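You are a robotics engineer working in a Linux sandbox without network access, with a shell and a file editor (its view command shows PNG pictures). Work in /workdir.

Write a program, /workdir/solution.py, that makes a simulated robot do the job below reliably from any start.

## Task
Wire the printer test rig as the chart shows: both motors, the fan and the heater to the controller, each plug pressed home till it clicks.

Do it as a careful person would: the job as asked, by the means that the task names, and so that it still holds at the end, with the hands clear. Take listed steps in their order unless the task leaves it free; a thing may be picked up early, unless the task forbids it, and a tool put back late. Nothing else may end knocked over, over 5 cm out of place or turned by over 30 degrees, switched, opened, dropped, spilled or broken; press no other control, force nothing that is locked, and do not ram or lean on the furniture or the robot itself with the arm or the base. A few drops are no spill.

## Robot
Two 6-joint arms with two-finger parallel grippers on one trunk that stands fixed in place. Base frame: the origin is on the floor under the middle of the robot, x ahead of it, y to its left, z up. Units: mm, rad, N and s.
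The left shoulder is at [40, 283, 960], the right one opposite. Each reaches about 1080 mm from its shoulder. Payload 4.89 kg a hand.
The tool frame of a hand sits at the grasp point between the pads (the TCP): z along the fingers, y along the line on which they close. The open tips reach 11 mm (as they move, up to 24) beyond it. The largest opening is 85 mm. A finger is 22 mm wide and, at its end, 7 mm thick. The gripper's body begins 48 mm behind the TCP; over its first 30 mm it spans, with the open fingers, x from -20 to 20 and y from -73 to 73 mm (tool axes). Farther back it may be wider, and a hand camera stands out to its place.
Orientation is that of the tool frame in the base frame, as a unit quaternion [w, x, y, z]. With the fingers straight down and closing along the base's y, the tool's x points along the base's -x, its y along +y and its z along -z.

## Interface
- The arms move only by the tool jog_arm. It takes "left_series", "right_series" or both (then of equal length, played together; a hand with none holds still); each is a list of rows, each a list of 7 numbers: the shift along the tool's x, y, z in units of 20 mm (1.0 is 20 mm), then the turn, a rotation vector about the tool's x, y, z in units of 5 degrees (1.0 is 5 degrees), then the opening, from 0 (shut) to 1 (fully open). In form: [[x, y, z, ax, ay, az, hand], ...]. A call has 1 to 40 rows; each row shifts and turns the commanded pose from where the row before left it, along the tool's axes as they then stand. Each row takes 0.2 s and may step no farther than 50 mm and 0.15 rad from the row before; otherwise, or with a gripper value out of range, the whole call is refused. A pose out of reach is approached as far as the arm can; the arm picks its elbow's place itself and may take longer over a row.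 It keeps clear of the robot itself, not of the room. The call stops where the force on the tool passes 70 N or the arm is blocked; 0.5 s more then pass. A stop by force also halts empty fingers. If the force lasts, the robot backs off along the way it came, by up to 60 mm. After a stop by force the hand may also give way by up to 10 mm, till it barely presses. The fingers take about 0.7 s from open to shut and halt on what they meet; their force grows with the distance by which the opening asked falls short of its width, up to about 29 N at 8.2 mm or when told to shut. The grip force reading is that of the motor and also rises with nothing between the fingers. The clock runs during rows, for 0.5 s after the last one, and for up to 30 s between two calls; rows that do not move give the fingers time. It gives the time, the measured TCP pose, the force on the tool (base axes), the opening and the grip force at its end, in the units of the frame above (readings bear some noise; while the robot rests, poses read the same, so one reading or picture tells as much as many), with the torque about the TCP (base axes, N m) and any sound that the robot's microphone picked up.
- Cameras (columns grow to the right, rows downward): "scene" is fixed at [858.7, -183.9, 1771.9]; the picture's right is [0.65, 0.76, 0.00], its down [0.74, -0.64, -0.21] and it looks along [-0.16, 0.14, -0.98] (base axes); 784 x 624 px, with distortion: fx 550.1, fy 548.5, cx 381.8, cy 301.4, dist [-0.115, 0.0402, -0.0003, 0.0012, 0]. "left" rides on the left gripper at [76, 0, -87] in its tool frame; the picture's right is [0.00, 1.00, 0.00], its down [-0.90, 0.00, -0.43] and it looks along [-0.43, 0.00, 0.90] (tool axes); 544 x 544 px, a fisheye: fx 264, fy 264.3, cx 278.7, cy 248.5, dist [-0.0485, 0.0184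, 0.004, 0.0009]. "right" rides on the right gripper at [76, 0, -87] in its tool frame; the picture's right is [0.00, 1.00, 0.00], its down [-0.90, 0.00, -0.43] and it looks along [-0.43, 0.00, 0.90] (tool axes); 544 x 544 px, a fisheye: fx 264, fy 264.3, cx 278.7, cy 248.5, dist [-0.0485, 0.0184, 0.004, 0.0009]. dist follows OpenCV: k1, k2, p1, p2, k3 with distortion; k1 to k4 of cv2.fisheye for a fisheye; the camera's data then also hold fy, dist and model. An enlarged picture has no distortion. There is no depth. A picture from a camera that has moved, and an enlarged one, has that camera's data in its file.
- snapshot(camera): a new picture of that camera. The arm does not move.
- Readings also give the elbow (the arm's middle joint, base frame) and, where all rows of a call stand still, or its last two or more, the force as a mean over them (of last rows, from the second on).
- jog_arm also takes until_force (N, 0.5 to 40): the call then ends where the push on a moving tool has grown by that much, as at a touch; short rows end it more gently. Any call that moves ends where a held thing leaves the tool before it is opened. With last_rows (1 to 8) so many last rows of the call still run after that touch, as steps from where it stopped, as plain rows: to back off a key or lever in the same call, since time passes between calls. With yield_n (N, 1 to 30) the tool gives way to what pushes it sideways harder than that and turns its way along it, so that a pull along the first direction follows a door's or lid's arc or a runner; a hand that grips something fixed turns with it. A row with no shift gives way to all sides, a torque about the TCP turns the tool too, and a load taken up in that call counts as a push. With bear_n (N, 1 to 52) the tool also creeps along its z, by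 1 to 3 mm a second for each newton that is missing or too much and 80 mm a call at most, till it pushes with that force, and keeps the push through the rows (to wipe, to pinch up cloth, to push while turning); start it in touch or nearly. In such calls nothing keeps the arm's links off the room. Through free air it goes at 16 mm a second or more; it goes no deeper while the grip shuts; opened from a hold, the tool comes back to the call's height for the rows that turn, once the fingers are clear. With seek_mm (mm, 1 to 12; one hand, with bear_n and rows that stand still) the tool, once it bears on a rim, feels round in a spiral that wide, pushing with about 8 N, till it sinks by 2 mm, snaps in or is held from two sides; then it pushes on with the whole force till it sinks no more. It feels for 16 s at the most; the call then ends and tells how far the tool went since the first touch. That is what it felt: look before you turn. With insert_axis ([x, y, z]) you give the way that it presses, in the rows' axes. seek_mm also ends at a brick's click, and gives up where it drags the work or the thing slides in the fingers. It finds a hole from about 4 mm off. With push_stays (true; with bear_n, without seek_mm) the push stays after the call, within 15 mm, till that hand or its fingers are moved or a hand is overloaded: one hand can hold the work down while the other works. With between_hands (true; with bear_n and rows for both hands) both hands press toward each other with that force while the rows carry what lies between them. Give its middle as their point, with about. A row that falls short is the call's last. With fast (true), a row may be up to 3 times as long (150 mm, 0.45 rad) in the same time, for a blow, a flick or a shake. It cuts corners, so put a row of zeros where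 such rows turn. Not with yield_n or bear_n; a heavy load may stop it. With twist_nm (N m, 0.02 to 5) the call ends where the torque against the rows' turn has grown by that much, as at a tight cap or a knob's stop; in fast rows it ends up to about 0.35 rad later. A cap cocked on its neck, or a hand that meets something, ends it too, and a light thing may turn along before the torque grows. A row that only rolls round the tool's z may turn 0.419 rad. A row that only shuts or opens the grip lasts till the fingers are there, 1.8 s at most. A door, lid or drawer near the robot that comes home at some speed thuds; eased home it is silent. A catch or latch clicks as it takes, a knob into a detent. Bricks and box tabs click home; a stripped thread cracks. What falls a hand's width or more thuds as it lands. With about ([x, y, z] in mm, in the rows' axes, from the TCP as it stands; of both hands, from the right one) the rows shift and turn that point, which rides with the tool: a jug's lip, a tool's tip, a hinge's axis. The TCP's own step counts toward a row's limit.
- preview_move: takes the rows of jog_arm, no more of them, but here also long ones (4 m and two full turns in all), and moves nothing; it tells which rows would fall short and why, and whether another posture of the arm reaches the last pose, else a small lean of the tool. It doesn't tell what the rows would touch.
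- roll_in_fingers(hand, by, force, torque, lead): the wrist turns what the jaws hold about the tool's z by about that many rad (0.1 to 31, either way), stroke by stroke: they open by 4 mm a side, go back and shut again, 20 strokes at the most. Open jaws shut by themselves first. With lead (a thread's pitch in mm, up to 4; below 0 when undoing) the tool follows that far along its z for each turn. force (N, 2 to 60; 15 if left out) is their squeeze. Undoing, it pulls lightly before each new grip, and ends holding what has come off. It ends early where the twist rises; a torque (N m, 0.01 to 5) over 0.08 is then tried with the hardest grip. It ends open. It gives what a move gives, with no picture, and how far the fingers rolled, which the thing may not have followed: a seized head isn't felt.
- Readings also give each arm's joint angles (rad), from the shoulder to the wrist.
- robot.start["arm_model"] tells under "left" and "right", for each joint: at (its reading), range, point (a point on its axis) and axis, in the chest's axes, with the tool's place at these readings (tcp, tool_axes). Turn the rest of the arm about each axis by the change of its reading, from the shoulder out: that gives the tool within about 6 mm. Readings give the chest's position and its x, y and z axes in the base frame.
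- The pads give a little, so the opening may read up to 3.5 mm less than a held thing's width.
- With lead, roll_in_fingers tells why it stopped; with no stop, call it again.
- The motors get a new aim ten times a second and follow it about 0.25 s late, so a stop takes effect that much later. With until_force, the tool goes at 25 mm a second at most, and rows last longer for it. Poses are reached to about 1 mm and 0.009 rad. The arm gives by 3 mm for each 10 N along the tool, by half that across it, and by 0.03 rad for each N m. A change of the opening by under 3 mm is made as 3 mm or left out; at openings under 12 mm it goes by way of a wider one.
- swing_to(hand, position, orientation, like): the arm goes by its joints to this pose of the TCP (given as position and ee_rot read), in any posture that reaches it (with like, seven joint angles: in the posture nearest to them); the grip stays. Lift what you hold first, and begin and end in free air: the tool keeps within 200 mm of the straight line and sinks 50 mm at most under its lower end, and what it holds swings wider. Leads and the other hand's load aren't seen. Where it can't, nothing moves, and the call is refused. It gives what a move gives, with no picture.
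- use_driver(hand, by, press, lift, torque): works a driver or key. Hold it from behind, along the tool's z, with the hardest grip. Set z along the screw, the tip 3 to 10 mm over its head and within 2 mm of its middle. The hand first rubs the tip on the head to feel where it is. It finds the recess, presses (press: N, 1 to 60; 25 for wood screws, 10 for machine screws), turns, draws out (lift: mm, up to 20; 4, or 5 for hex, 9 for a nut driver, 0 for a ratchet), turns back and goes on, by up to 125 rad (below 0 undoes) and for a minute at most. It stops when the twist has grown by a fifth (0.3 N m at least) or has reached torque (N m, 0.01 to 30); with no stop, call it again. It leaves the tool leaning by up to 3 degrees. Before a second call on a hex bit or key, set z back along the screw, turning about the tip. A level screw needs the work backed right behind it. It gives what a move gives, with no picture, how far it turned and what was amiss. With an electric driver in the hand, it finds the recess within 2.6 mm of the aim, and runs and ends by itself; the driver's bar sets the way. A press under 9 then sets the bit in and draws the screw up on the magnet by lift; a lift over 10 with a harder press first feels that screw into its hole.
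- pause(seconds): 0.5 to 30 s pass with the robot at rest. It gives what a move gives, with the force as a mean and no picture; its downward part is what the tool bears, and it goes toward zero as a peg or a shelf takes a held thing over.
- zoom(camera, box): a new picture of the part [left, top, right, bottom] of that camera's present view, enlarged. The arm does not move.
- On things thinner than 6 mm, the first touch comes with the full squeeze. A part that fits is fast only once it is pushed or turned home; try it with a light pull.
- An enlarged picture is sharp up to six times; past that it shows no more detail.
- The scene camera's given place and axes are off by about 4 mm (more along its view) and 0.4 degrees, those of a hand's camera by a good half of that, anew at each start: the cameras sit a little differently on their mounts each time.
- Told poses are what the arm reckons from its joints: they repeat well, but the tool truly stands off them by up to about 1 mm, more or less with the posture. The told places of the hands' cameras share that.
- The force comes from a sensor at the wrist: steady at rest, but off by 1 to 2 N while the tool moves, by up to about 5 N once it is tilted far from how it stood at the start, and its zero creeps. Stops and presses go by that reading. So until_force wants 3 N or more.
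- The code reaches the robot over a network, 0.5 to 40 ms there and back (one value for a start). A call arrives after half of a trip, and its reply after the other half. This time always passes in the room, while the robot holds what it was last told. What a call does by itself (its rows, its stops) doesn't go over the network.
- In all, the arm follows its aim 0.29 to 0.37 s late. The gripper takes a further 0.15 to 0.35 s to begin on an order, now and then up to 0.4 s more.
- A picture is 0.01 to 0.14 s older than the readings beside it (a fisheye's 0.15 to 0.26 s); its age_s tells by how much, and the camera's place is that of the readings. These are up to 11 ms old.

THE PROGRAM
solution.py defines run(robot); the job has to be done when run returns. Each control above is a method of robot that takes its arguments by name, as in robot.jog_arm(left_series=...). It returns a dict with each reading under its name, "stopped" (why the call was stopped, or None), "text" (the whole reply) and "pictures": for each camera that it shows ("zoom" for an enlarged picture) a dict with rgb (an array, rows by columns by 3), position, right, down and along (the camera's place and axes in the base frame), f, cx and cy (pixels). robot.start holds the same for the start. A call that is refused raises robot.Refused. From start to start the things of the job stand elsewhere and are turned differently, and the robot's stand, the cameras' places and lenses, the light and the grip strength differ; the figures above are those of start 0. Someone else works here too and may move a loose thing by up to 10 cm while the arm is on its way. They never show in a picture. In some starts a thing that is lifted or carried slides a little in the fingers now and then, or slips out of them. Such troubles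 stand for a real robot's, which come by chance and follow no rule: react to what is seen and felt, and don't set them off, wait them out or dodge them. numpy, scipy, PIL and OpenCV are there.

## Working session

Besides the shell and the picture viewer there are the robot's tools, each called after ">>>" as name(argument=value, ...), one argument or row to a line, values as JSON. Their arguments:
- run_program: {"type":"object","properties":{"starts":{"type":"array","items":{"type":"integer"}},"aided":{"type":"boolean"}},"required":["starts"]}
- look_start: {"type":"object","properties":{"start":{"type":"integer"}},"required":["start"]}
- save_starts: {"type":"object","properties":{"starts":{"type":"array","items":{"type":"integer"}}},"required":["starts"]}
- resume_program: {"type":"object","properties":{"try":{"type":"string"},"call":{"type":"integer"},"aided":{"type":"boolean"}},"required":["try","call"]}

Start 0 reads:
clock: 0.0
left_position: [622.4, 203.0, 1073.6]
left_ee_rot: [0.0, 0.001, 1.0, 0.0]
left_contact_force: [0.0, 0.0, 0.0]
left_moment: [0.0, 0.0, 0.0]
left_gripper_width: 85.2
left_grasp_force: 0.1
left_joint angles: [0.145, 0.237, 0.0, 1.482, 1.719, 1.571, 0.143]
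left_elbow: [158.2, 399.3, 1373.1]
right_position: [669.4, -338.4, 1058.2]
right_ee_rot: [0.0, 0.001, 1.0, 0.0]
right_contact_force: [0.0, 0.0, 0.0]
right_moment: [0.0, 0.0, 0.0]
right_gripper_width: 85.2
right_grasp_force: 0.0
right_joint angles: [-0.086, 0.272, 0.0, 1.477, 1.749, 1.571, -0.086]
right_elbow: [174.0, -423.1, 1369.0]
chest position: [0.0, -0.2, 960.1]
chest axes: [[1.0, -0.0004, 0.0], [0.0004, 1.0, 0.0], [0.0, 0.0, 1.0]]
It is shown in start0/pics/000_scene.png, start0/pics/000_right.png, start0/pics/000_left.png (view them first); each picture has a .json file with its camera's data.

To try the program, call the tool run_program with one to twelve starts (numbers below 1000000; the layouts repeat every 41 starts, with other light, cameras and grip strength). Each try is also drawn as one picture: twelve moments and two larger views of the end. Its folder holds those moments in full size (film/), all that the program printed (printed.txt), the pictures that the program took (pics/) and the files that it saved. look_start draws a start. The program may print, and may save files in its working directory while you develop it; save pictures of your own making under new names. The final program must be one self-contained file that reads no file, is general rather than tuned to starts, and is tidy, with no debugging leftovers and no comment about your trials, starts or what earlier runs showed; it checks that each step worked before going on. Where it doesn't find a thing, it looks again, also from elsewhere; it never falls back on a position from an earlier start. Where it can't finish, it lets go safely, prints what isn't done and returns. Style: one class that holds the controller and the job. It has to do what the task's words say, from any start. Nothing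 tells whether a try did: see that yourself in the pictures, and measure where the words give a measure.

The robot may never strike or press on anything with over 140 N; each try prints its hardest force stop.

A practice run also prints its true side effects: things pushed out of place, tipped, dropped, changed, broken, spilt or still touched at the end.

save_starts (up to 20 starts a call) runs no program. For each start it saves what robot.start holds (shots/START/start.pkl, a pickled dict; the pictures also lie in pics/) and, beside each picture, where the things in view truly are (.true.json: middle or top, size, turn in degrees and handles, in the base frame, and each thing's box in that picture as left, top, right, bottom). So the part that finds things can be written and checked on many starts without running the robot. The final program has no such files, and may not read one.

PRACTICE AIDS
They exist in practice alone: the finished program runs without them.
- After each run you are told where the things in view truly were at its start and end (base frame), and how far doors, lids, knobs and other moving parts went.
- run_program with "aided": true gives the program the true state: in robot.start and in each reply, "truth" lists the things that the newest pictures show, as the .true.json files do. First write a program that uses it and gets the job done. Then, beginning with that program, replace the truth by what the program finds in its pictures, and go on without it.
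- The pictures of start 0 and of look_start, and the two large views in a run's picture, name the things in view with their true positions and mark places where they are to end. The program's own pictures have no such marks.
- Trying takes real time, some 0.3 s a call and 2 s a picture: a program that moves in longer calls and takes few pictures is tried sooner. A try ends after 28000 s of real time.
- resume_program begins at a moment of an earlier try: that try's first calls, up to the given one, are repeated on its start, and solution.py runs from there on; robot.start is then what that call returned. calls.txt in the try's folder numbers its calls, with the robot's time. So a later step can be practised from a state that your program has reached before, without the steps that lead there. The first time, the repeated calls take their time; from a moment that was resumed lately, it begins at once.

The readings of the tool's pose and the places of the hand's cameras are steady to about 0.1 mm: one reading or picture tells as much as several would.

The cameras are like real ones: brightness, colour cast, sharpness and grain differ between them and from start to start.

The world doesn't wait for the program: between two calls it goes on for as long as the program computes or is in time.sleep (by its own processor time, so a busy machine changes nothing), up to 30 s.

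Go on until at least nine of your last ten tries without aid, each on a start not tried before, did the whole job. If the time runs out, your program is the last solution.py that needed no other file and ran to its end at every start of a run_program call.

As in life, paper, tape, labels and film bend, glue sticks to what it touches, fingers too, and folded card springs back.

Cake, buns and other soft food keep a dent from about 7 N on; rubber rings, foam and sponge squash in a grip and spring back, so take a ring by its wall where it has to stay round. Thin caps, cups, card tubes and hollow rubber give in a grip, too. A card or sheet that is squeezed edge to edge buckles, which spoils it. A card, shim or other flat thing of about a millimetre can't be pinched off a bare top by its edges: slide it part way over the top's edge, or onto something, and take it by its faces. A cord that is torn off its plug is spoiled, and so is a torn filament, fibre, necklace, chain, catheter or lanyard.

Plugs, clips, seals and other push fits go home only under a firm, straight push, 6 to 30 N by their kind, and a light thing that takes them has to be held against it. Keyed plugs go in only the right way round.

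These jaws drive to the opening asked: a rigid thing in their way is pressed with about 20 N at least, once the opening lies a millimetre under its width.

```bash
cd /workdir; ls -laR . | head -50; cat start0/pics/*.json; nproc; free -g; python3 -c "import cv2, numpy, scipy; print(cv2.__version__, numpy.__version__, scipy.__version__)"
```

```text
.:
total 16
drwxr-xr-x  4 agent agent 4096 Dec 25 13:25 .
drwxr-xr-x 22 root  root  4096 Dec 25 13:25 ..
drwxr-xr-x  2 agent agent 4096 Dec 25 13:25 pics
drwxr-xr-x  3 agent agent 4096 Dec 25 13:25 start0

./pics:
total 8
drwxr-xr-x 2 agent agent 4096 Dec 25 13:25 .
drwxr-xr-x 4 agent agent 4096 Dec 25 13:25 ..

./start0:
total 12
drwxr-xr-x 3 agent agent 4096 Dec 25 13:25 .
drwxr-xr-x 4 agent agent 4096 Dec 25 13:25 ..
drwxr-xr-x 2 agent agent 4096 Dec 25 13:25 pics

./start0/pics:
total 1412
drwxr-xr-x 2 agent agent   4096 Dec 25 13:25 .
drwxr-xr-x 3 agent agent   4096 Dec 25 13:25 ..
-rw-r--r-- 1 agent agent    270 Jan  1  1970 000_left.json
-rw-r--r-- 1 agent agent 378534 Jan  1  1970 000_left.png
-rw-r--r-- 1 agent agent    271 Jan  1  1970 000_right.json
-rw-r--r-- 1 agent agent 342108 Jan  1  1970 000_right.png
-rw-r--r-- 1 agent agent    272 Jan  1  1970 000_scene.json
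-rw-r--r-- 1 agent agent 696917 Jan  1  1970 000_scene.png
{"position": [546.7, 203.6, 1158.6], "right": [0.0004, 1.0, -0.0006], "down": [0.9028, -0.0001, 0.4299], "along": [0.4299, -0.0006, -0.9028], "f": 264.0, "cx": 278.7, "cy": 248.5, "fy": 264.3, "dist": [-0.0485, 0.0184, 0.004, 0.0009], "model": "fisheye", "age_s": 0.248}{"position": [593.5, -338.3, 1145.3], "right": [0.0005, 1.0, -0.0007], "down": [0.9029, -0.0002, 0.4299], "along": [0.4299, -0.0008, -0.9029], "f": 264.0, "cx": 278.7, "cy": 248.5, "fy": 264.3, "dist": [-0.0485, 0.0184, 0.004, 0.0009], "model": "fisheye", "age_s": 0.214}{"position": [858.7, -183.9, 1771.9], "right": [0.6521, 0.7581, 0.0], "down": [0.7412, -0.6376, -0.21], "along": [-0.1592, 0.1369, -0.9777], "f": 550.1, "cx": 381.8, "cy": 301.4, "fy": 548.5, "dist": [-0.115, 0.0402, -0.0003, 0.0012, 0], "model": "radial", "age_s": 0.051}2
               total        used        free      shared  buff/cache   available
Mem:               3           0           3           0           0           3
Swap:              0           0           0
4.12.0 2.3.5 1.16.1
```

View /workdir/start0/pics/000_scene.png

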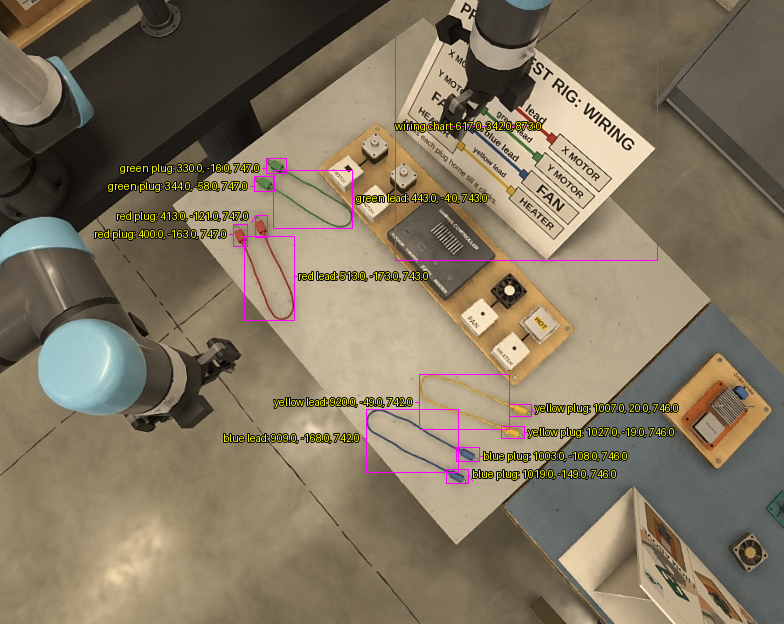

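View /workdir/start0/pics/000_right.png

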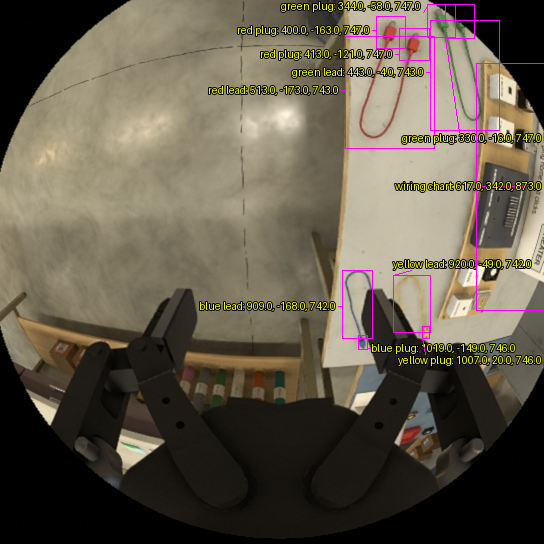

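View /workdir/start0/pics/000_left.png

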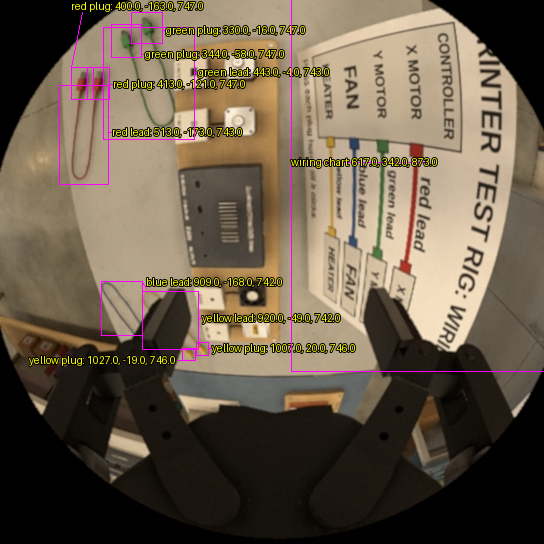

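>>> save_starts(
  starts=[0,1,2,3,4,5,6,7,8,9,10,11,12,13,14,15,16,17,18,19],
)

```text
shots/0: start.pkl, pics/000_scene.true.json, pics/000_right.true.json, pics/000_left.true.json
shots/1: start.pkl, pics/000_scene.true.json, pics/000_right.true.json, pics/000_left.true.json
shots/2: start.pkl, pics/000_scene.true.json, pics/000_right.true.json, pics/000_left.true.json
shots/3: start.pkl, pics/000_scene.true.json, pics/000_right.true.json, pics/000_left.true.json
shots/4: start.pkl, pics/000_scene.true.json, pics/000_right.true.json, pics/000_left.true.json
shots/5: start.pkl, pics/000_scene.true.json, pics/000_right.true.json, pics/000_left.true.json
shots/6: start.pkl, pics/000_scene.true.json, pics/000_right.true.json, pics/000_left.true.json
shots/7: start.pkl, pics/000_scene.true.json, pics/000_right.true.json, pics/000_left.true.json
shots/8: start.pkl, pics/000_scene.true.json, pics/000_right.true.json, pics/000_left.true.json
shots/9: start.pkl, pics/000_scene.true.json, pics/000_right.true.json, pics/000_left.true.json
shots/10: start.pkl, pics/000_scene.true.json, pics/000_right.true.json, pics/000_left.true.json
shots/11: start.pkl, pics/000_scene.true.json, pics/000_right.true.json, pics/000_left.true.json
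shots/12: start.pkl, pics/000_scene.true.json, pics/000_right.true.json, pics/000_left.true.json
shots/13: start.pkl, pics/000_scene.true.json, pics/000_right.true.json, pics/000_left.true.json
shots/14: start.pkl, pics/000_scene.true.json, pics/000_right.true.json, pics/000_left.true.json
shots/15: start.pkl, pics/000_scene.true.json, pics/000_right.true.json, pics/000_left.true.json
shots/16: start.pkl, pics/000_scene.true.json, pics/000_right.true.json, pics/000_left.true.json
shots/17: start.pkl, pics/000_scene.true.json, pics/000_right.true.json, pics/000_left.true.json
shots/18: start.pkl, pics/000_scene.true.json, pics/000_right.true.json, pics/000_left.true.json
shots/19: start.pkl, pics/000_scene.true.json, pics/000_right.true.json, pics/000_left.true.json
```

```bash
cd /workdir; ls shots/0/pics; cat shots/0/pics/000_scene.true.json; echo; python3 -c "
import pickle
s=pickle.load(open('shots/0/start.pkl','rb'))
for k,v in s.items():
    if k=='pictures':
        for c,p in v.items(): print(c,{a:(b if a!='rgb' else b.shape) for a,b in p.items()})
    else: print(k,v)
"
```

```text
000_left.json
000_left.png
000_left.true.json
000_right.json
000_right.png
000_right.true.json
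000_scene.json
000_scene.png
000_scene.true.json
{"time_s": 0.0, "things": [{"name": "red lead", "centre": [513.0, -173.0, 743.0], "corners": [[578.0, -211.0, 742.0], [587.0, -181.0, 742.0], [433.0, -127.0, 747.0], [421.0, -169.0, 747.0]], "top_z": 747.0, "box": [244, 236, 294, 320]}, {"name": "red plug", "centre": [400.0, -163.0, 747.0], "size": [15.0, 16.0, 47.0], "yaw": -17.0, "tilt": 90, "foot_top_z": [740.0, 755.0], "box": [233, 224, 247, 246]}, {"name": "red plug", "centre": [413.0, -121.0, 747.0], "size": [15.0, 16.0, 47.0], "yaw": -8.0, "tilt": 90, "foot_top_z": [740.0, 755.0], "box": [255, 215, 267, 237]}, {"name": "green lead", "centre": [443.0, -4.0, 743.0], "corners": [[365.0, -51.0, 747.0], [517.0, 1.0, 742.0], [511.0, 32.0, 742.0], [351.0, -10.0, 747.0]], "top_z": 747.0, "box": [273, 170, 352, 228]}, {"name": "green plug", "centre": [344.0, -58.0, 747.0], "size": [15.0, 16.0, 47.0], "yaw": 16.0, "tilt": 90, "foot_top_z": [740.0, 755.0], "box": [254, 176, 274, 191]}, {"name": "green plug", "centre": [330.0, -16.0, 747.0], "size": [15.0, 16.0, 47.0], "yaw": -179.0, "tilt": 90, "foot_top_z": [740.0, 755.0], "box": [266, 158, 286, 173]}, {"name": "blue lead", "centre": [909.0, -168.0, 742.0], "corners": [[843.0, -210.0, 742.0], [1001.0, -156.0, 746.0], [985.0, -115.0, 746.0], [833.0, -182.0, 742.0]], "top_z": 746.0, "box": [366, 409, 458, 472]}, {"name": "blue plug", "centre": [1019.0, -149.0, 746.0], "size": [12.0, 14.0, 44.0], "yaw": 159.0, "tilt": 90, "foot_top_z": [740.0, 752.0], "box": [446, 469, 468, 483]}, {"name": "blue plug", "centre": [1003.0, -108.0, 746.0], "size": [12.0, 14.0, 44.0], "yaw": -154.0, "tilt": 90, "foot_top_z": [740.0, 752.0], "box": [456, 447, 479, 461]}, {"name": "yellow lead", "centre": [920.0, -49.0, 742.0], "corners": [[867.0, -98.0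, 742.0], [1009.0, -28.0, 746.0], [989.0, 11.0, 746.0], [849.0, -67.0, 742.0]], "top_z": 746.0, "box": [419, 374, 509, 429]}, {"name": "yellow plug", "centre": [1027.0, -19.0, 746.0], "size": [12.0, 14.0, 44.0], "yaw": -137.0, "tilt": 90, "foot_top_z": [740.0, 752.0], "box": [501, 426, 524, 438]}, {"name": "yellow plug", "centre": [1007.0, 20.0, 746.0], "size": [12.0, 14.0, 44.0], "yaw": -159.0, "tilt": 90, "foot_top_z": [740.0, 752.0], "box": [509, 404, 531, 416]}, {"name": "wiring chart", "centre": [617.0, 342.0, 873.0], "size": [420.0, 193.0, 265.0], "yaw": 4.0, "tilt": 0, "foot_top_z": [740.0, 1005.0], "box": [395, -11, 657, 260]}]}
stopped None
text clock: 0.0
left_position: [622.4, 203.0, 1073.6]
left_ee_rot: [0.0, 0.001, 1.0, 0.0]
left_contact_force: [0.0, 0.0, 0.0]
left_moment: [0.0, 0.0, 0.0]
left_gripper_width: 85.2
left_grasp_force: 0.1
left_joint angles: [0.145, 0.237, 0.0, 1.482, 1.719, 1.571, 0.143]
left_elbow: [158.2, 399.3, 1373.1]
right_position: [669.4, -338.4, 1058.2]
right_ee_rot: [0.0, 0.001, 1.0, 0.0]
right_contact_force: [0.0, 0.0, 0.0]
right_moment: [0.0, 0.0, 0.0]
right_gripper_width: 85.2
right_grasp_force: 0.0
right_joint angles: [-0.086, 0.272, 0.0, 1.477, 1.749, 1.571, -0.086]
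right_elbow: [174.0, -423.1, 1369.0]
chest position: [0.0, -0.2, 960.1]
chest axes: [[1.0, -0.0004, 0.0], [0.0004, 1.0, 0.0], [0.0, 0.0, 1.0]]
clock 0.0
left_position [622.4, 203.0, 1073.6]
left_ee_rot [0.0, 0.001, 1.0, 0.0]
left_contact_force [0.0, 0.0, 0.0]
left_moment [0.0, 0.0, 0.0]
left_gripper_width 85.2
left_grasp_force 0.1
left_joint angles [0.145, 0.237, 0.0, 1.482, 1.719, 1.571, 0.143]
left_elbow [158.2, 399.3, 1373.1]
right_position [669.4, -338.4, 1058.2]
right_ee_rot [0.0, 0.001, 1.0, 0.0]
right_contact_force [0.0, 0.0, 0.0]
right_moment [0.0, 0.0, 0.0]
right_gripper_width 85.2
right_grasp_force 0.0
right_joint angles [-0.086, 0.272, 0.0, 1.477, 1.749, 1.571, -0.086]
right_elbow [174.0, -423.1, 1369.0]
chest position [0.0, -0.2, 960.1]
chest axes [[1.0, -0.0004, 0.0], [0.0004, 1.0, 0.0], [0.0, 0.0, 1.0]]
scene {'position': array([ 858.7, -183.9, 1771.9]), 'right': array([0.6521, 0.7581, 0.    ]), 'down': array([ 0.7412, -0.6376, -0.21  ]), 'along': array([-0.1592,  0.1369, -0.9777]), 'f': 550.1, 'cx': 381.8, 'cy': 301.4, 'fy': 548.5, 'dist': array([-0.115 ,  0.0402, -0.0003,  0.0012,  0.    ]), 'model': 'radial', 'age_s': 0.051, 'rgb': (624, 784, 3)}
right {'position': array([ 593.5, -338.3, 1145.3]), 'right': array([ 5.e-04,  1.e+00, -7.e-04]), 'down': array([ 9.029e-01, -2.000e-04,  4.299e-01]), 'along': array([ 4.299e-01, -8.000e-04, -9.029e-01]), 'f': 264.0, 'cx': 278.7, 'cy': 248.5, 'fy': 264.3, 'dist': array([-0.0485,  0.0184,  0.004 ,  0.0009]), 'model': 'fisheye', 'age_s': 0.214, 'rgb': (544, 544, 3)}
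left {'position': array([ 546.7,  203.6, 1158.6]), 'right': array([ 4.e-04,  1.e+00, -6.e-04]), 'down': array([ 9.028e-01, -1.000e-04,  4.299e-01]), 'along': array([ 4.299e-01, -6.000e-04, -9.028e-01]), 'f': 264.0, 'cx': 278.7, 'cy': 248.5, 'fy': 264.3, 'dist': array([-0.0485,  0.0184,  0.004 ,  0.0009]), 'model': 'fisheye', 'age_s': 0.248, 'rgb': (544, 544, 3)}
arm_model {'left': {'at': [0.14399, 0.23719, 0.0, 1.48109, 1.71863, 1.57132, 0.14347], 'range': [[-2.96706, 2.96706], [-1.65806, 1.95477], [0.0, 0.0], [0.03491, 2.86234], [-1.15192, 4.76475], [-2.96706, 2.96706], [-3.05433, 3.05433]], 'point': [[60.0, 420.0, 0.0], [40.2, 283.4, 0.0], [40.2, 283.4, 0.0], [157.8, 398.7, 413.1], [541.6, 343.1, 355.5], [523.3, 217.4, 355.5], [622.3, 203.1, 255.5]], 'axis': [[0.0, 0.0, -1.0], [0.1435, 0.9896, 0.0], [0.0, 0.0, 0.0], [0.1435, 0.9896, 0.0], [-0.1435, -0.9896, 0.0], [0.9896, -0.1435, 0.0003], [-0.0003, -0.0004, 1.0]], 'slides': [False, False, False, False, False, False, False], 'tcp': [622.4, 203.2, 113.5], 'tool_axes': [[-1.0, 0.0006, -0.0003], [0.0006, 1.0, 0.0004], [0.0003, 0.0004, -1.0]]}, 'right': {'at': [-0.08622, 0.27245, 0.0, 1.47568, 1.74812, 1.57062, -0.0857], 'range': [[-2.96706, 2.96706], [-1.65806, 1.95477], [0.0, 0.0], [0.03491, 2.86234], [-1.15192, 4.76475], [-2.96706, 2.96706], [-3.05433, 3.05433]], 'point': [[60.0, -420.0, 0.0], [71.9, -282.5, 0.0], [71.9, -282.5, 0.0], [174.5, -422.9, 409.3], [559.0, -456.1, 340.2], [569.9, -329.6, 340.2], [669.5, -338.2, 240.2]], 'axis': [[0.0, 0.0, 1.0], [0.0861, 0.9963, 0.0], [0.0, 0.0, 0.0], [0.0861, 0.9963, 0.0], [-0.0861, -0.9963, 0.0], [-0.9963, 0.0861, 0.0], [0.0001, 0.0002, -1.0]], 'slides': [False, False, False, False, False, False, False], 'tcp': [669.5, -338.1, 98.1], 'tool_axes': [[-1.0, 0.0006, -0.0001], [0.0006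, 1.0, 0.0002], [0.0001, 0.0002, -1.0]]}}
```

```bash
cd /workdir; mkdir -p v; python3 -c "
from PIL import Image
for g in range(0,20,4):
    im=Image.new('RGB',(1568,1248))
    for i in range(4):
        im.paste(Image.open(f'shots/{g+i}/pics/000_scene.png'),((i%2)*784,(i//2)*624))
    im.save(f'v/m{g}.png')
"
```

```text
(no output)
```

View /workdir/v/m0.png

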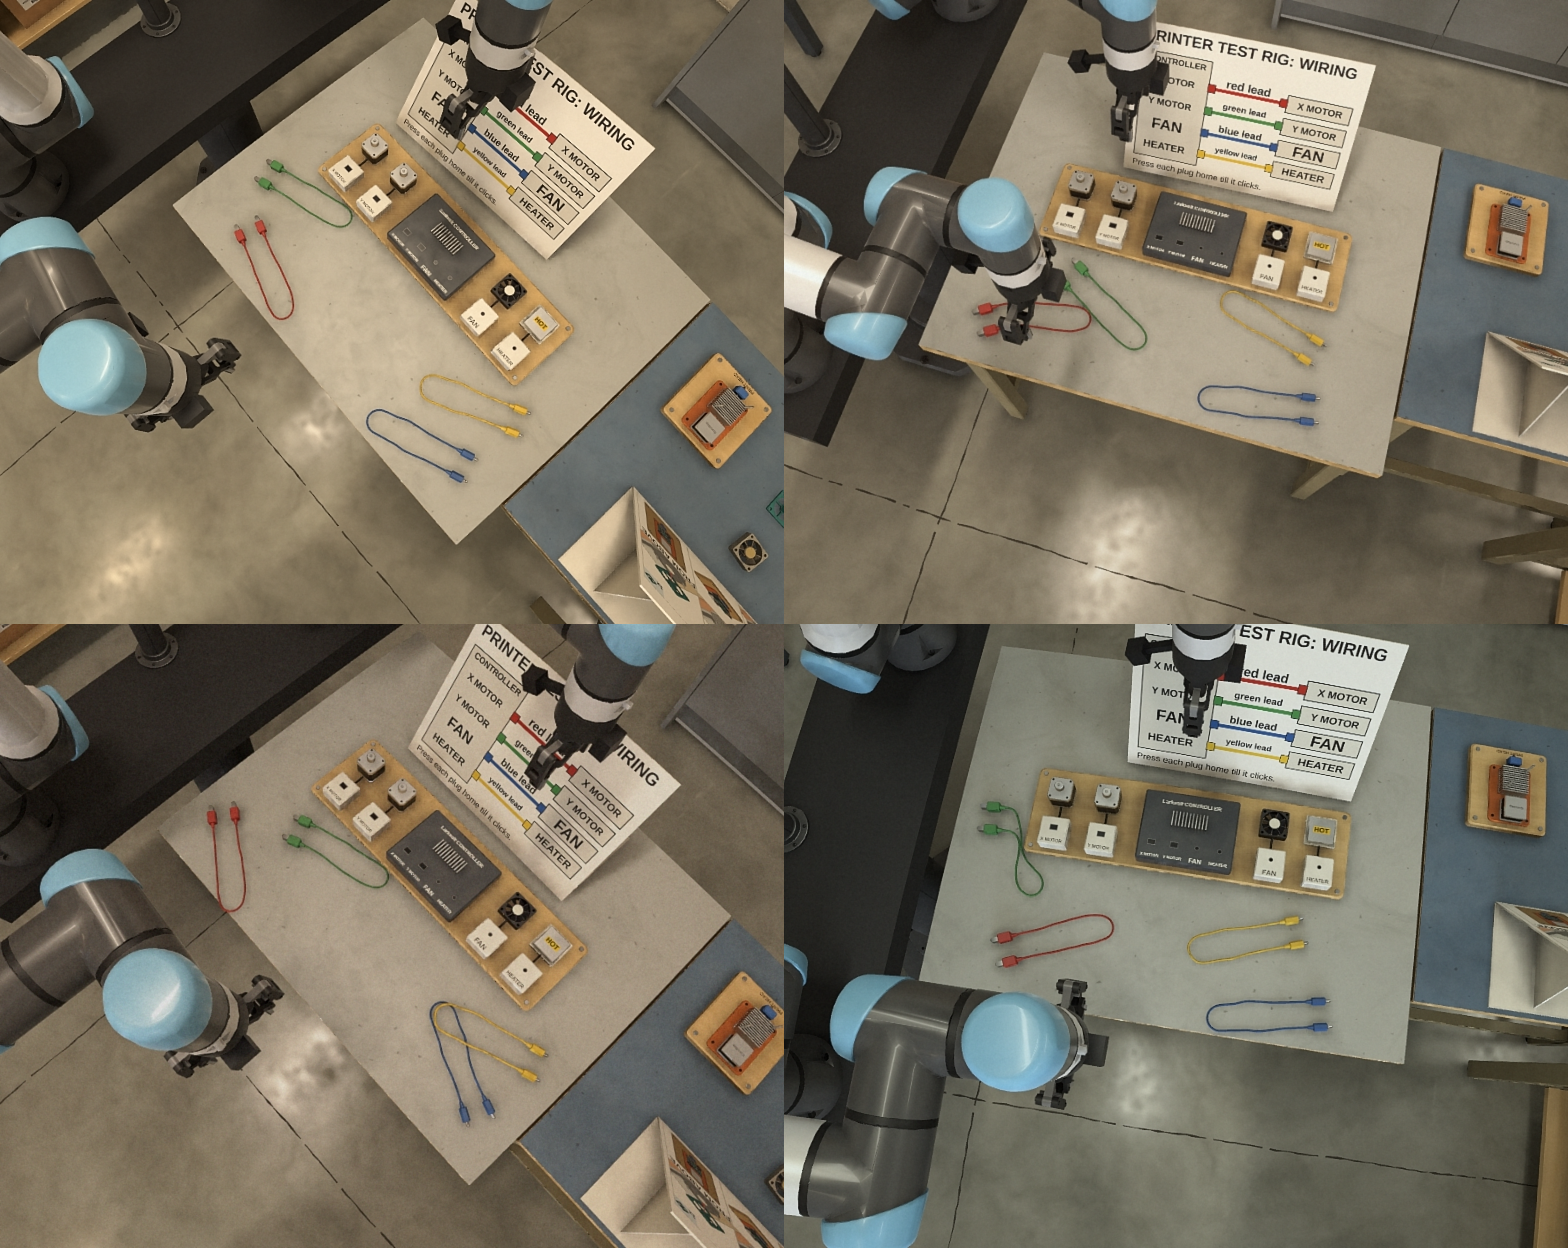

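View /workdir/v/m4.png

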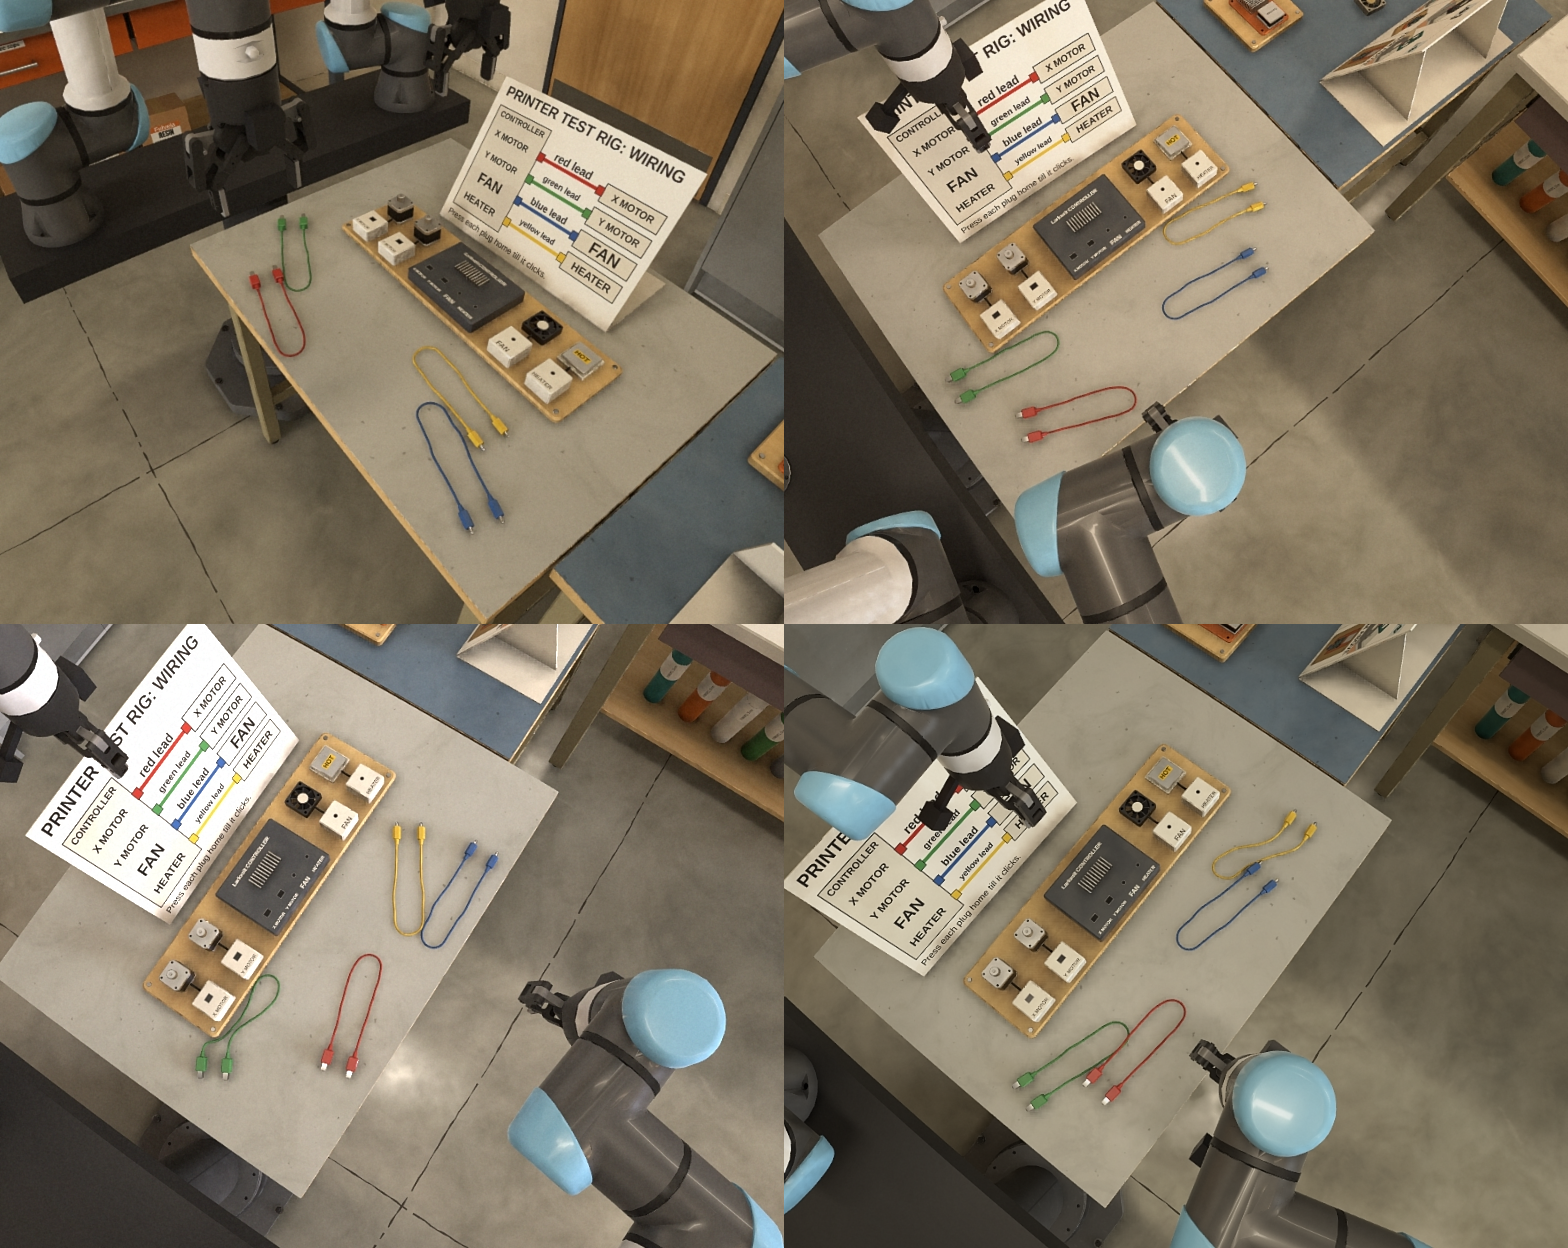

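```bash
cd /workdir; cat > v/ortho.py <<'EOF'
import pickle, numpy as np, cv2, json
from PIL import Image
def project(p, P):
    d = P - np.asarray(p['position'])
    x = d@np.asarray(p['right']); y = d@np.asarray(p['down']); z = d@np.asarray(p['along'])
    m = p.get('model'); fy = p.get('fy', p['f'])
    if m=='fisheye':
        r=np.hypot(x,y); th=np.arctan2(r,z); k=p['dist']
        td=th*(1+k[0]*th**2+k[1]*th**4+k[2]*th**6+k[3]*th**8)
        s=td/np.maximum(r,1e-9); u,v=x*s,y*s
    elif m=='radial':
        a,b=x/z,y/z; r2=a*a+b*b; k1,k2,p1,p2,k3=p['dist']
        g=1+k1*r2+k2*r2**2+k3*r2**3
        u=a*g+2*p1*a*b+p2*(r2+2*a*a); v=b*g+p1*(r2+2*b*b)+2*p2*a*b
    else: u,v=x/z,y/z
    return np.stack([p['cx']+p['f']*u,p['cy']+fy*v],-1)
def ortho(p,x0,x1,y0,y1,z,res):
    xs=np.arange(x0,x1,res); ys=np.arange(y1,y0,-res)
    X,Y=np.meshgrid(xs,ys)
    uv=project(p,np.stack([X,Y,np.full_like(X,z,dtype=float)],-1)).astype(np.float32)
    return cv2.remap(p['rgb'],uv[...,0],uv[...,1],cv2.INTER_CUBIC)
if __name__=='__main__':
    ims=[]
    for s in range(20):
        st=pickle.load(open(f'shots/{s}/start.pkl','rb'))
        t=json.load(open(f'shots/{s}/pics/000_scene.true.json'))
        ch=[x for x in t['things'] if x['name']=='wiring chart'][0]
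        print(s,st['left_position'],st['right_position'],st['chest position'],ch['centre'],ch['yaw'],ch['foot_top_z'],st['pictures']['scene']['position'])
        o=ortho(st['pictures']['scene'],150,1250,-400,500,ch['foot_top_z'][0],2.2)
        cv2.putText(o,str(s),(5,25),0,0.8,(255,0,0),2)
        ims.append(o)
    ims=ims[8:]
    Image.fromarray(np.vstack([np.hstack(ims[i:i+3]) for i in range(0,12,3)])).save('v/o.png')
EOF
python3 v/ortho.py
```

```text
0 [622.4, 203.0, 1073.6] [669.4, -338.4, 1058.2] [0.0, -0.2, 960.1] [617.0, 342.0, 873.0] 4.0 [740.0, 1005.0] [ 858.7 -183.9 1771.9]
1 [556.5, 64.2, 1039.1] [517.4, -291.6, 1045.7] [-0.1, 0.0, 960.1] [709.0, 233.0, 873.0] 2.0 [740.0, 1005.0] [ 801.4 -623.7 2069.2]
2 [684.5, 252.3, 1039.7] [675.4, -316.1, 1041.2] [-0.1, 0.1, 960.1] [613.0, 334.0, 873.0] -1.0 [740.0, 1005.0] [ 842.7 -229.1 1781.2]
3 [621.5, 217.7, 1023.7] [537.8, -277.5, 1051.2] [0.0, 0.0, 960.2] [710.0, 331.0, 873.0] -2.0 [740.0, 1005.0] [ 657.5 -263.1 1806.9]
4 [540.1, 150.4, 1106.7] [615.0, -234.8, 1105.9] [0.1, 0.0, 960.1] [631.0, 336.0, 873.0] 3.0 [740.0, 1005.0] [1150.2 -458.4 1500.5]
5 [545.2, 129.9, 1084.6] [502.5, -408.0, 1040.8] [0.2, -0.0, 960.0] [632.0, 242.0, 873.0] -2.0 [740.0, 1005.0] [ 492.8 -376.9 1791.1]
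6 [644.4, 296.8, 1114.5] [683.7, -380.4, 1049.2] [-0.0, 0.2, 960.1] [717.0, 328.0, 873.0] 1.0 [740.0, 1005.0] [ 546.2 -201.8 1789.7]
7 [641.8, 309.1, 1061.8] [538.9, -153.7, 1041.7] [-0.0, -0.0, 960.2] [568.0, 457.0, 873.0] -1.0 [740.0, 1005.0] [ 513.3  -66.  1791.9]
8 [536.4, 161.7, 1029.3] [608.2, -233.2, 1094.0] [-0.1, -0.0, 959.9] [584.0, 324.0, 873.0] -1.0 [740.0, 1005.0] [ 635.5 -197.5 1805.3]
9 [627.0, 266.3, 1036.8] [520.9, -306.2, 1101.0] [0.2, -0.0, 960.0] [690.0, 360.0, 873.0] -1.0 [740.0, 1005.0] [ 341.5 -218.8 1734.8]
10 [663.4, 443.5, 1046.6] [653.2, -234.0, 1035.8] [0.0, 0.1, 959.9] [773.0, 440.0, 873.0] -6.0 [740.0, 1005.0] [ 558.4  -65.8 1789.8]
11 [550.4, 105.4, 1086.2] [632.9, -460.7, 1074.0] [0.1, 0.2, 960.0] [656.0, 227.0, 873.0] 1.0 [740.0, 1005.0] [ 459.8 -473.2 1739.2]
12 [542.9, 139.7, 1100.6] [605.3, -255.6, 1070.2] [-0.1, -0.2, 960.1] [713.0, 328.0, 873.0] 0.0 [740.0, 1005.0] [ 915.  -229.2 1738.4]
13 [519.7, 211.3, 1111.6] [660.9, -262.6, 1044.6] [-0.0, 0.1, 960.2] [657.0, 322.0, 873.0] -1.0 [740.0, 1005.0] [-175.  -179.5 1229.1]
14 [613.4, 253.2, 1096.5] [545.5, -266.7, 1007.0] [-0.1, -0.0, 960.1] [636.0, 351.0, 873.0] 2.0 [740.0, 1005.0] [ 799.8 -201.8 1782.7]
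15 [639.4, 219.4, 1007.3] [596.4, -241.9, 1030.3] [-0.1, -0.1, 960.0] [678.0, 341.0, 873.0] -3.0 [740.0, 1005.0] [ 923.9 -216.7 1739.2]
16 [559.3, 198.2, 1024.3] [570.1, -414.9, 1069.6] [0.1, -0.3, 960.0] [610.0, 287.0, 873.0] -4.0 [740.0, 1005.0] [ 617.9 -385.5 2151.9]
17 [632.6, 228.2, 1009.8] [478.8, -291.4, 1100.5] [-0.0, -0.0, 960.0] [568.0, 345.0, 873.0] 5.0 [740.0, 1005.0] [ 414.5 -308.4 1718. ]
18 [579.7, 175.1, 1065.2] [658.5, -399.7, 1027.4] [0.1, -0.1, 959.9] [530.0, 332.0, 873.0] -3.0 [740.0, 1005.0] [ 720.8 -204.4 1814.3]
19 [548.6, 257.7, 1060.2] [561.9, -316.2, 1018.3] [0.2, 0.1, 959.9] [664.0, 337.0, 873.0] 2.0 [740.0, 1005.0] [ 781.3 -241.2 1767.4]
```

View /workdir/v/o.png

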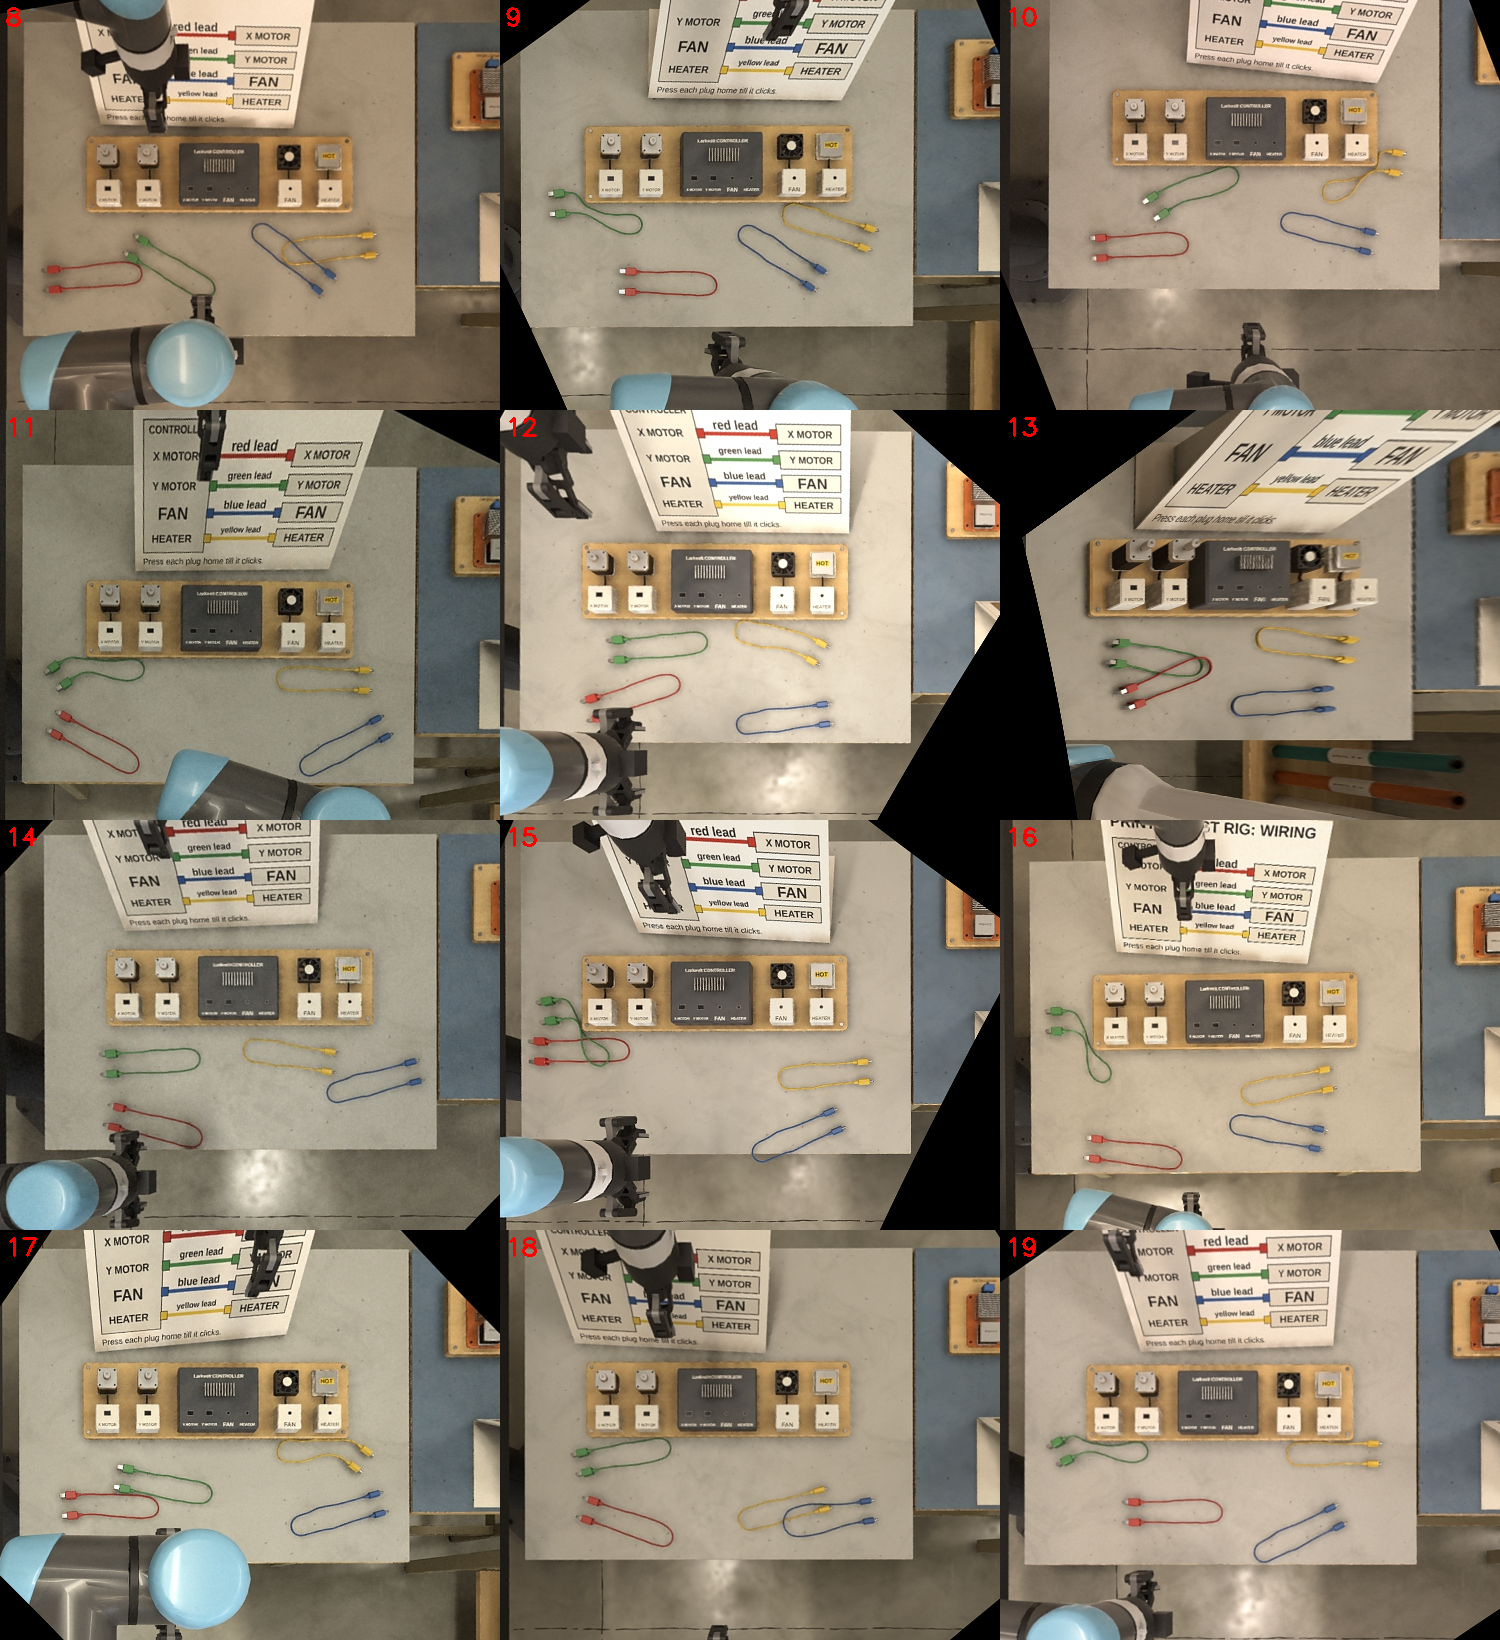

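```bash
cd /workdir; cat > solution.py <<'EOF'
import numpy as np, pickle, os, time
from scipy.spatial.transform import Rotation as Rot
def qR(q): return Rot.from_quat([q[1],q[2],q[3],q[0]]).as_matrix()
DOWN=np.diag([-1.,1,-1])
class X:
    def __init__(s,robot):
        s.r=robot; s.last=robot.start; s.grip={'left':1.,'right':1.}; s.n=0
    def pose(s,h): return np.array(s.last[h+'_position'],float), qR(s.last[h+'_ee_rot'])
    def rows(s,h,p,R,step=40,ang=0.14):
        p0,R0=s.pose(h); rv=Rot.from_matrix(R0.T@R).as_rotvec()
        n=int(max(1,np.ceil(np.linalg.norm(p-p0)/step),np.ceil(np.linalg.norm(rv)/ang)))
        out=[]
        for i in range(n):
            Ri=R0@Rot.from_rotvec(rv*i/n).as_matrix()
            out.append([*(Ri.T@(p-p0)/n/20),*(np.degrees(rv/n)/5),s.grip[h]])
        return [[float(v) for v in r] for r in out]
    def go(s,h,p,R,**k):
        p=np.array(p,float)
        t=time.time()
        s.last=s.r.jog_arm(**{h+'_series':s.rows(h,p,R)},**k)
        q,Q=s.pose(h)
        print('go',h,p,'err',(q-p).round(1),np.degrees(Rot.from_matrix(R.T@Q).as_rotvec()).round(2),s.last['stopped'],list(s.last['pictures']),round(time.time()-t,2))
    def keep(s,r,name):
        pickle.dump(r['pictures'],open(name+'.pkl','wb'))
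def run(robot):
    print(os.getcwd(), os.listdir('.'))
    x=X(robot)
    x.go('right',[430,-140,900],DOWN)
    print(x.last['text'])
    x.go('right',[400,-140,800],DOWN)
    r=robot.snapshot(camera='right'); print(r['text']); x.keep(r,'a')
    r=robot.zoom(camera='right',box=[150,120,400,370]); print(r['text']); x.keep(r,'b')
    print({k:(v if k!='rgb' else v.shape) for k,v in r['pictures']['zoom'].items()})
    x.go('right',[400,-140,900],DOWN)
    for i,px in enumerate([440,600,690,850]):
        x.go('right',[px,100,850],DOWN)
        r=robot.snapshot(camera='right'); x.keep(r,f'c{i}')
        r=robot.zoom(camera='right',box=[170,110,390,330]); x.keep(r,f'd{i}')
    x.go('right',[850,-100,900],DOWN)
    x.go('right',[990,-130,830],DOWN@Rot.from_rotvec([0,-0.3,0]).as_matrix())
    r=robot.snapshot(camera='right'); x.keep(r,f'e')
    r=robot.zoom(camera='right',box=[150,120,400,370]); x.keep(r,'f')
    print(robot.preview_move(right_series=[[-10,0,0,0,0,0,1]]))
EOF
```

```text
(no output)
```

>>> run_program(
  starts=[0],
  aided=true,
)

```text
start 0: the program ran to its end; ended at 13 s after 22 calls; force stops 0; side effects: none; picture: runs/002_start0/film.png
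truly, at the start (base frame, mm): red lead middle [513.0, -173.0, 743.0]; red plug middle [400.0, -163.0, 747.0], turned -17.0 degrees; red plug middle [413.0, -121.0, 747.0], turned -8.0 degrees; green lead middle [443.0, -4.0, 743.0]; green plug middle [344.0, -58.0, 747.0], turned 16.0 degrees; green plug middle [330.0, -16.0, 747.0], turned -179.0 degrees; blue lead middle [909.0, -168.0, 742.0]; blue plug middle [1019.0, -149.0, 746.0], turned 159.0 degrees; blue plug middle [1003.0, -108.0, 746.0], turned -154.0 degrees; yellow lead middle [920.0, -49.0, 742.0]; yellow plug middle [1027.0, -19.0, 746.0], turned -137.0 degrees; yellow plug middle [1007.0, 20.0, 746.0], turned -159.0 degrees; wiring chart middle [617.0, 342.0, 873.0], turned 4.0 degrees
truly, at the end (base frame, mm): red lead middle [513.0, -173.0, 743.0]; red plug middle [400.0, -163.0, 747.0], turned -17.0 degrees; red plug middle [413.0, -121.0, 747.0], turned -8.0 degrees; green lead middle [443.0, -4.0, 743.0]; green plug middle [344.0, -58.0, 747.0], turned 16.0 degrees; green plug middle [330.0, -16.0, 747.0], turned -179.0 degrees; blue lead middle [909.0, -168.0, 742.0]; blue plug middle [1019.0, -149.0, 746.0], turned 159.0 degrees; blue plug middle [1003.0, -108.0, 746.0], turned -154.0 degrees; yellow lead middle [920.0, -49.0, 742.0]; yellow plug middle [1027.0, -19.0, 746.0], turned -137.0 degrees; yellow plug middle [1007.0, 20.0, 746.0], turned -159.0 degrees; wiring chart middle [617.0, 342.0, 873.0], turned 4.0 degrees
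-50.4] [-0.23  0.11 -0.34] None [] 0.53
go right [ 990. -130.  830.] err [-407.7  229.8   19.6] [-0.28 17.3  -0.31] None [] 0.62
{'stopped': None, 'text': 'right hand would fall short: row 1 (row 1: the arm would meet the other arm; short by 200.0 mm and 0.0 rad; another posture of the arm reaches the last pose)', 'right hand would fall short': 'row 1 (row 1: the arm would meet the other arm; short by 200.0 mm and 0.0 rad; another posture of the arm reaches the last pose)', 'truth': [{'name': 'red lead', 'centre': [513.0, -173.0, 743.0], 'corners': [[578.0, -211.0, 742.0], [587.0, -181.0, 742.0], [433.0, -127.0, 747.0], [421.0, -169.0, 747.0]], 'top_z': 747.0}, {'name': 'red plug', 'centre': [400.0, -163.0, 747.0], 'size': [15.0, 16.0, 47.0], 'yaw': -17.0, 'tilt': 90, 'foot_top_z': [740.0, 755.0]}, {'name': 'red plug', 'centre': [413.0, -121.0, 747.0], 'size': [15.0, 16.0, 47.0], 'yaw': -8.0, 'tilt': 90, 'foot_top_z': [740.0, 755.0]}, {'name': 'green lead', 'centre': [443.0, -4.0, 743.0], 'corners': [[365.0, -51.0, 747.0], [517.0, 1.0, 742.0], [511.0, 32.0, 742.0], [351.0, -10.0, 747.0]], 'top_z': 747.0}, {'name': 'green plug', 'centre': [344.0, -58.0, 747.0], 'size': [15.0, 16.0, 47.0], 'yaw': 16.0, 'tilt': 90, 'foot_top_z': [740.0, 755.0]}, {'name': 'green plug', 'centre': [330.0, -16.0, 747.0], 'size': [15.0, 16.0, 47.0], 'yaw': -179.0, 'tilt': 90, 'foot_top_z': [740.0, 755.0]}, {'name': 'blue lead', 'centre': [909.0, -168.0, 742.0], 'corners': [[843.0, -210.0, 742.0], [1001.0, -156.0, 746.0], [985.0, -115.0, 746.0], [833.0, -182.0, 742.0]], 'top_z': 746.0}, {'name': 'blue plug', 'centre': [1019.0, -149.0, 746.0], 'size': [12.0, 14.0, 44.0], 'yaw': 159.0, 'tilt': 90, 'foot_top_z': [740.0, 752.0]}, {'name': 'blue plug', 'centre': [1003.0, -108.0, 746.0], 'size': [12.0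, 14.0, 44.0], 'yaw': -154.0, 'tilt': 90, 'foot_top_z': [740.0, 752.0]}, {'name': 'yellow lead', 'centre': [920.0, -49.0, 742.0], 'corners': [[867.0, -98.0, 742.0], [1009.0, -28.0, 746.0], [989.0, 11.0, 746.0], [849.0, -67.0, 742.0]], 'top_z': 746.0}, {'name': 'yellow plug', 'centre': [1027.0, -19.0, 746.0], 'size': [12.0, 14.0, 44.0], 'yaw': -137.0, 'tilt': 90, 'foot_top_z': [740.0, 752.0]}, {'name': 'yellow plug', 'centre': [1007.0, 20.0, 746.0], 'size': [12.0, 14.0, 44.0], 'yaw': -159.0, 'tilt': 90, 'foot_top_z': [740.0, 752.0]}, {'name': 'wiring chart', 'centre': [617.0, 342.0, 873.0], 'size': [420.0, 193.0, 265.0], 'yaw': 4.0, 'tilt': 0, 'foot_top_z': [740.0, 1005.0]}], 'pictures': {}}
```

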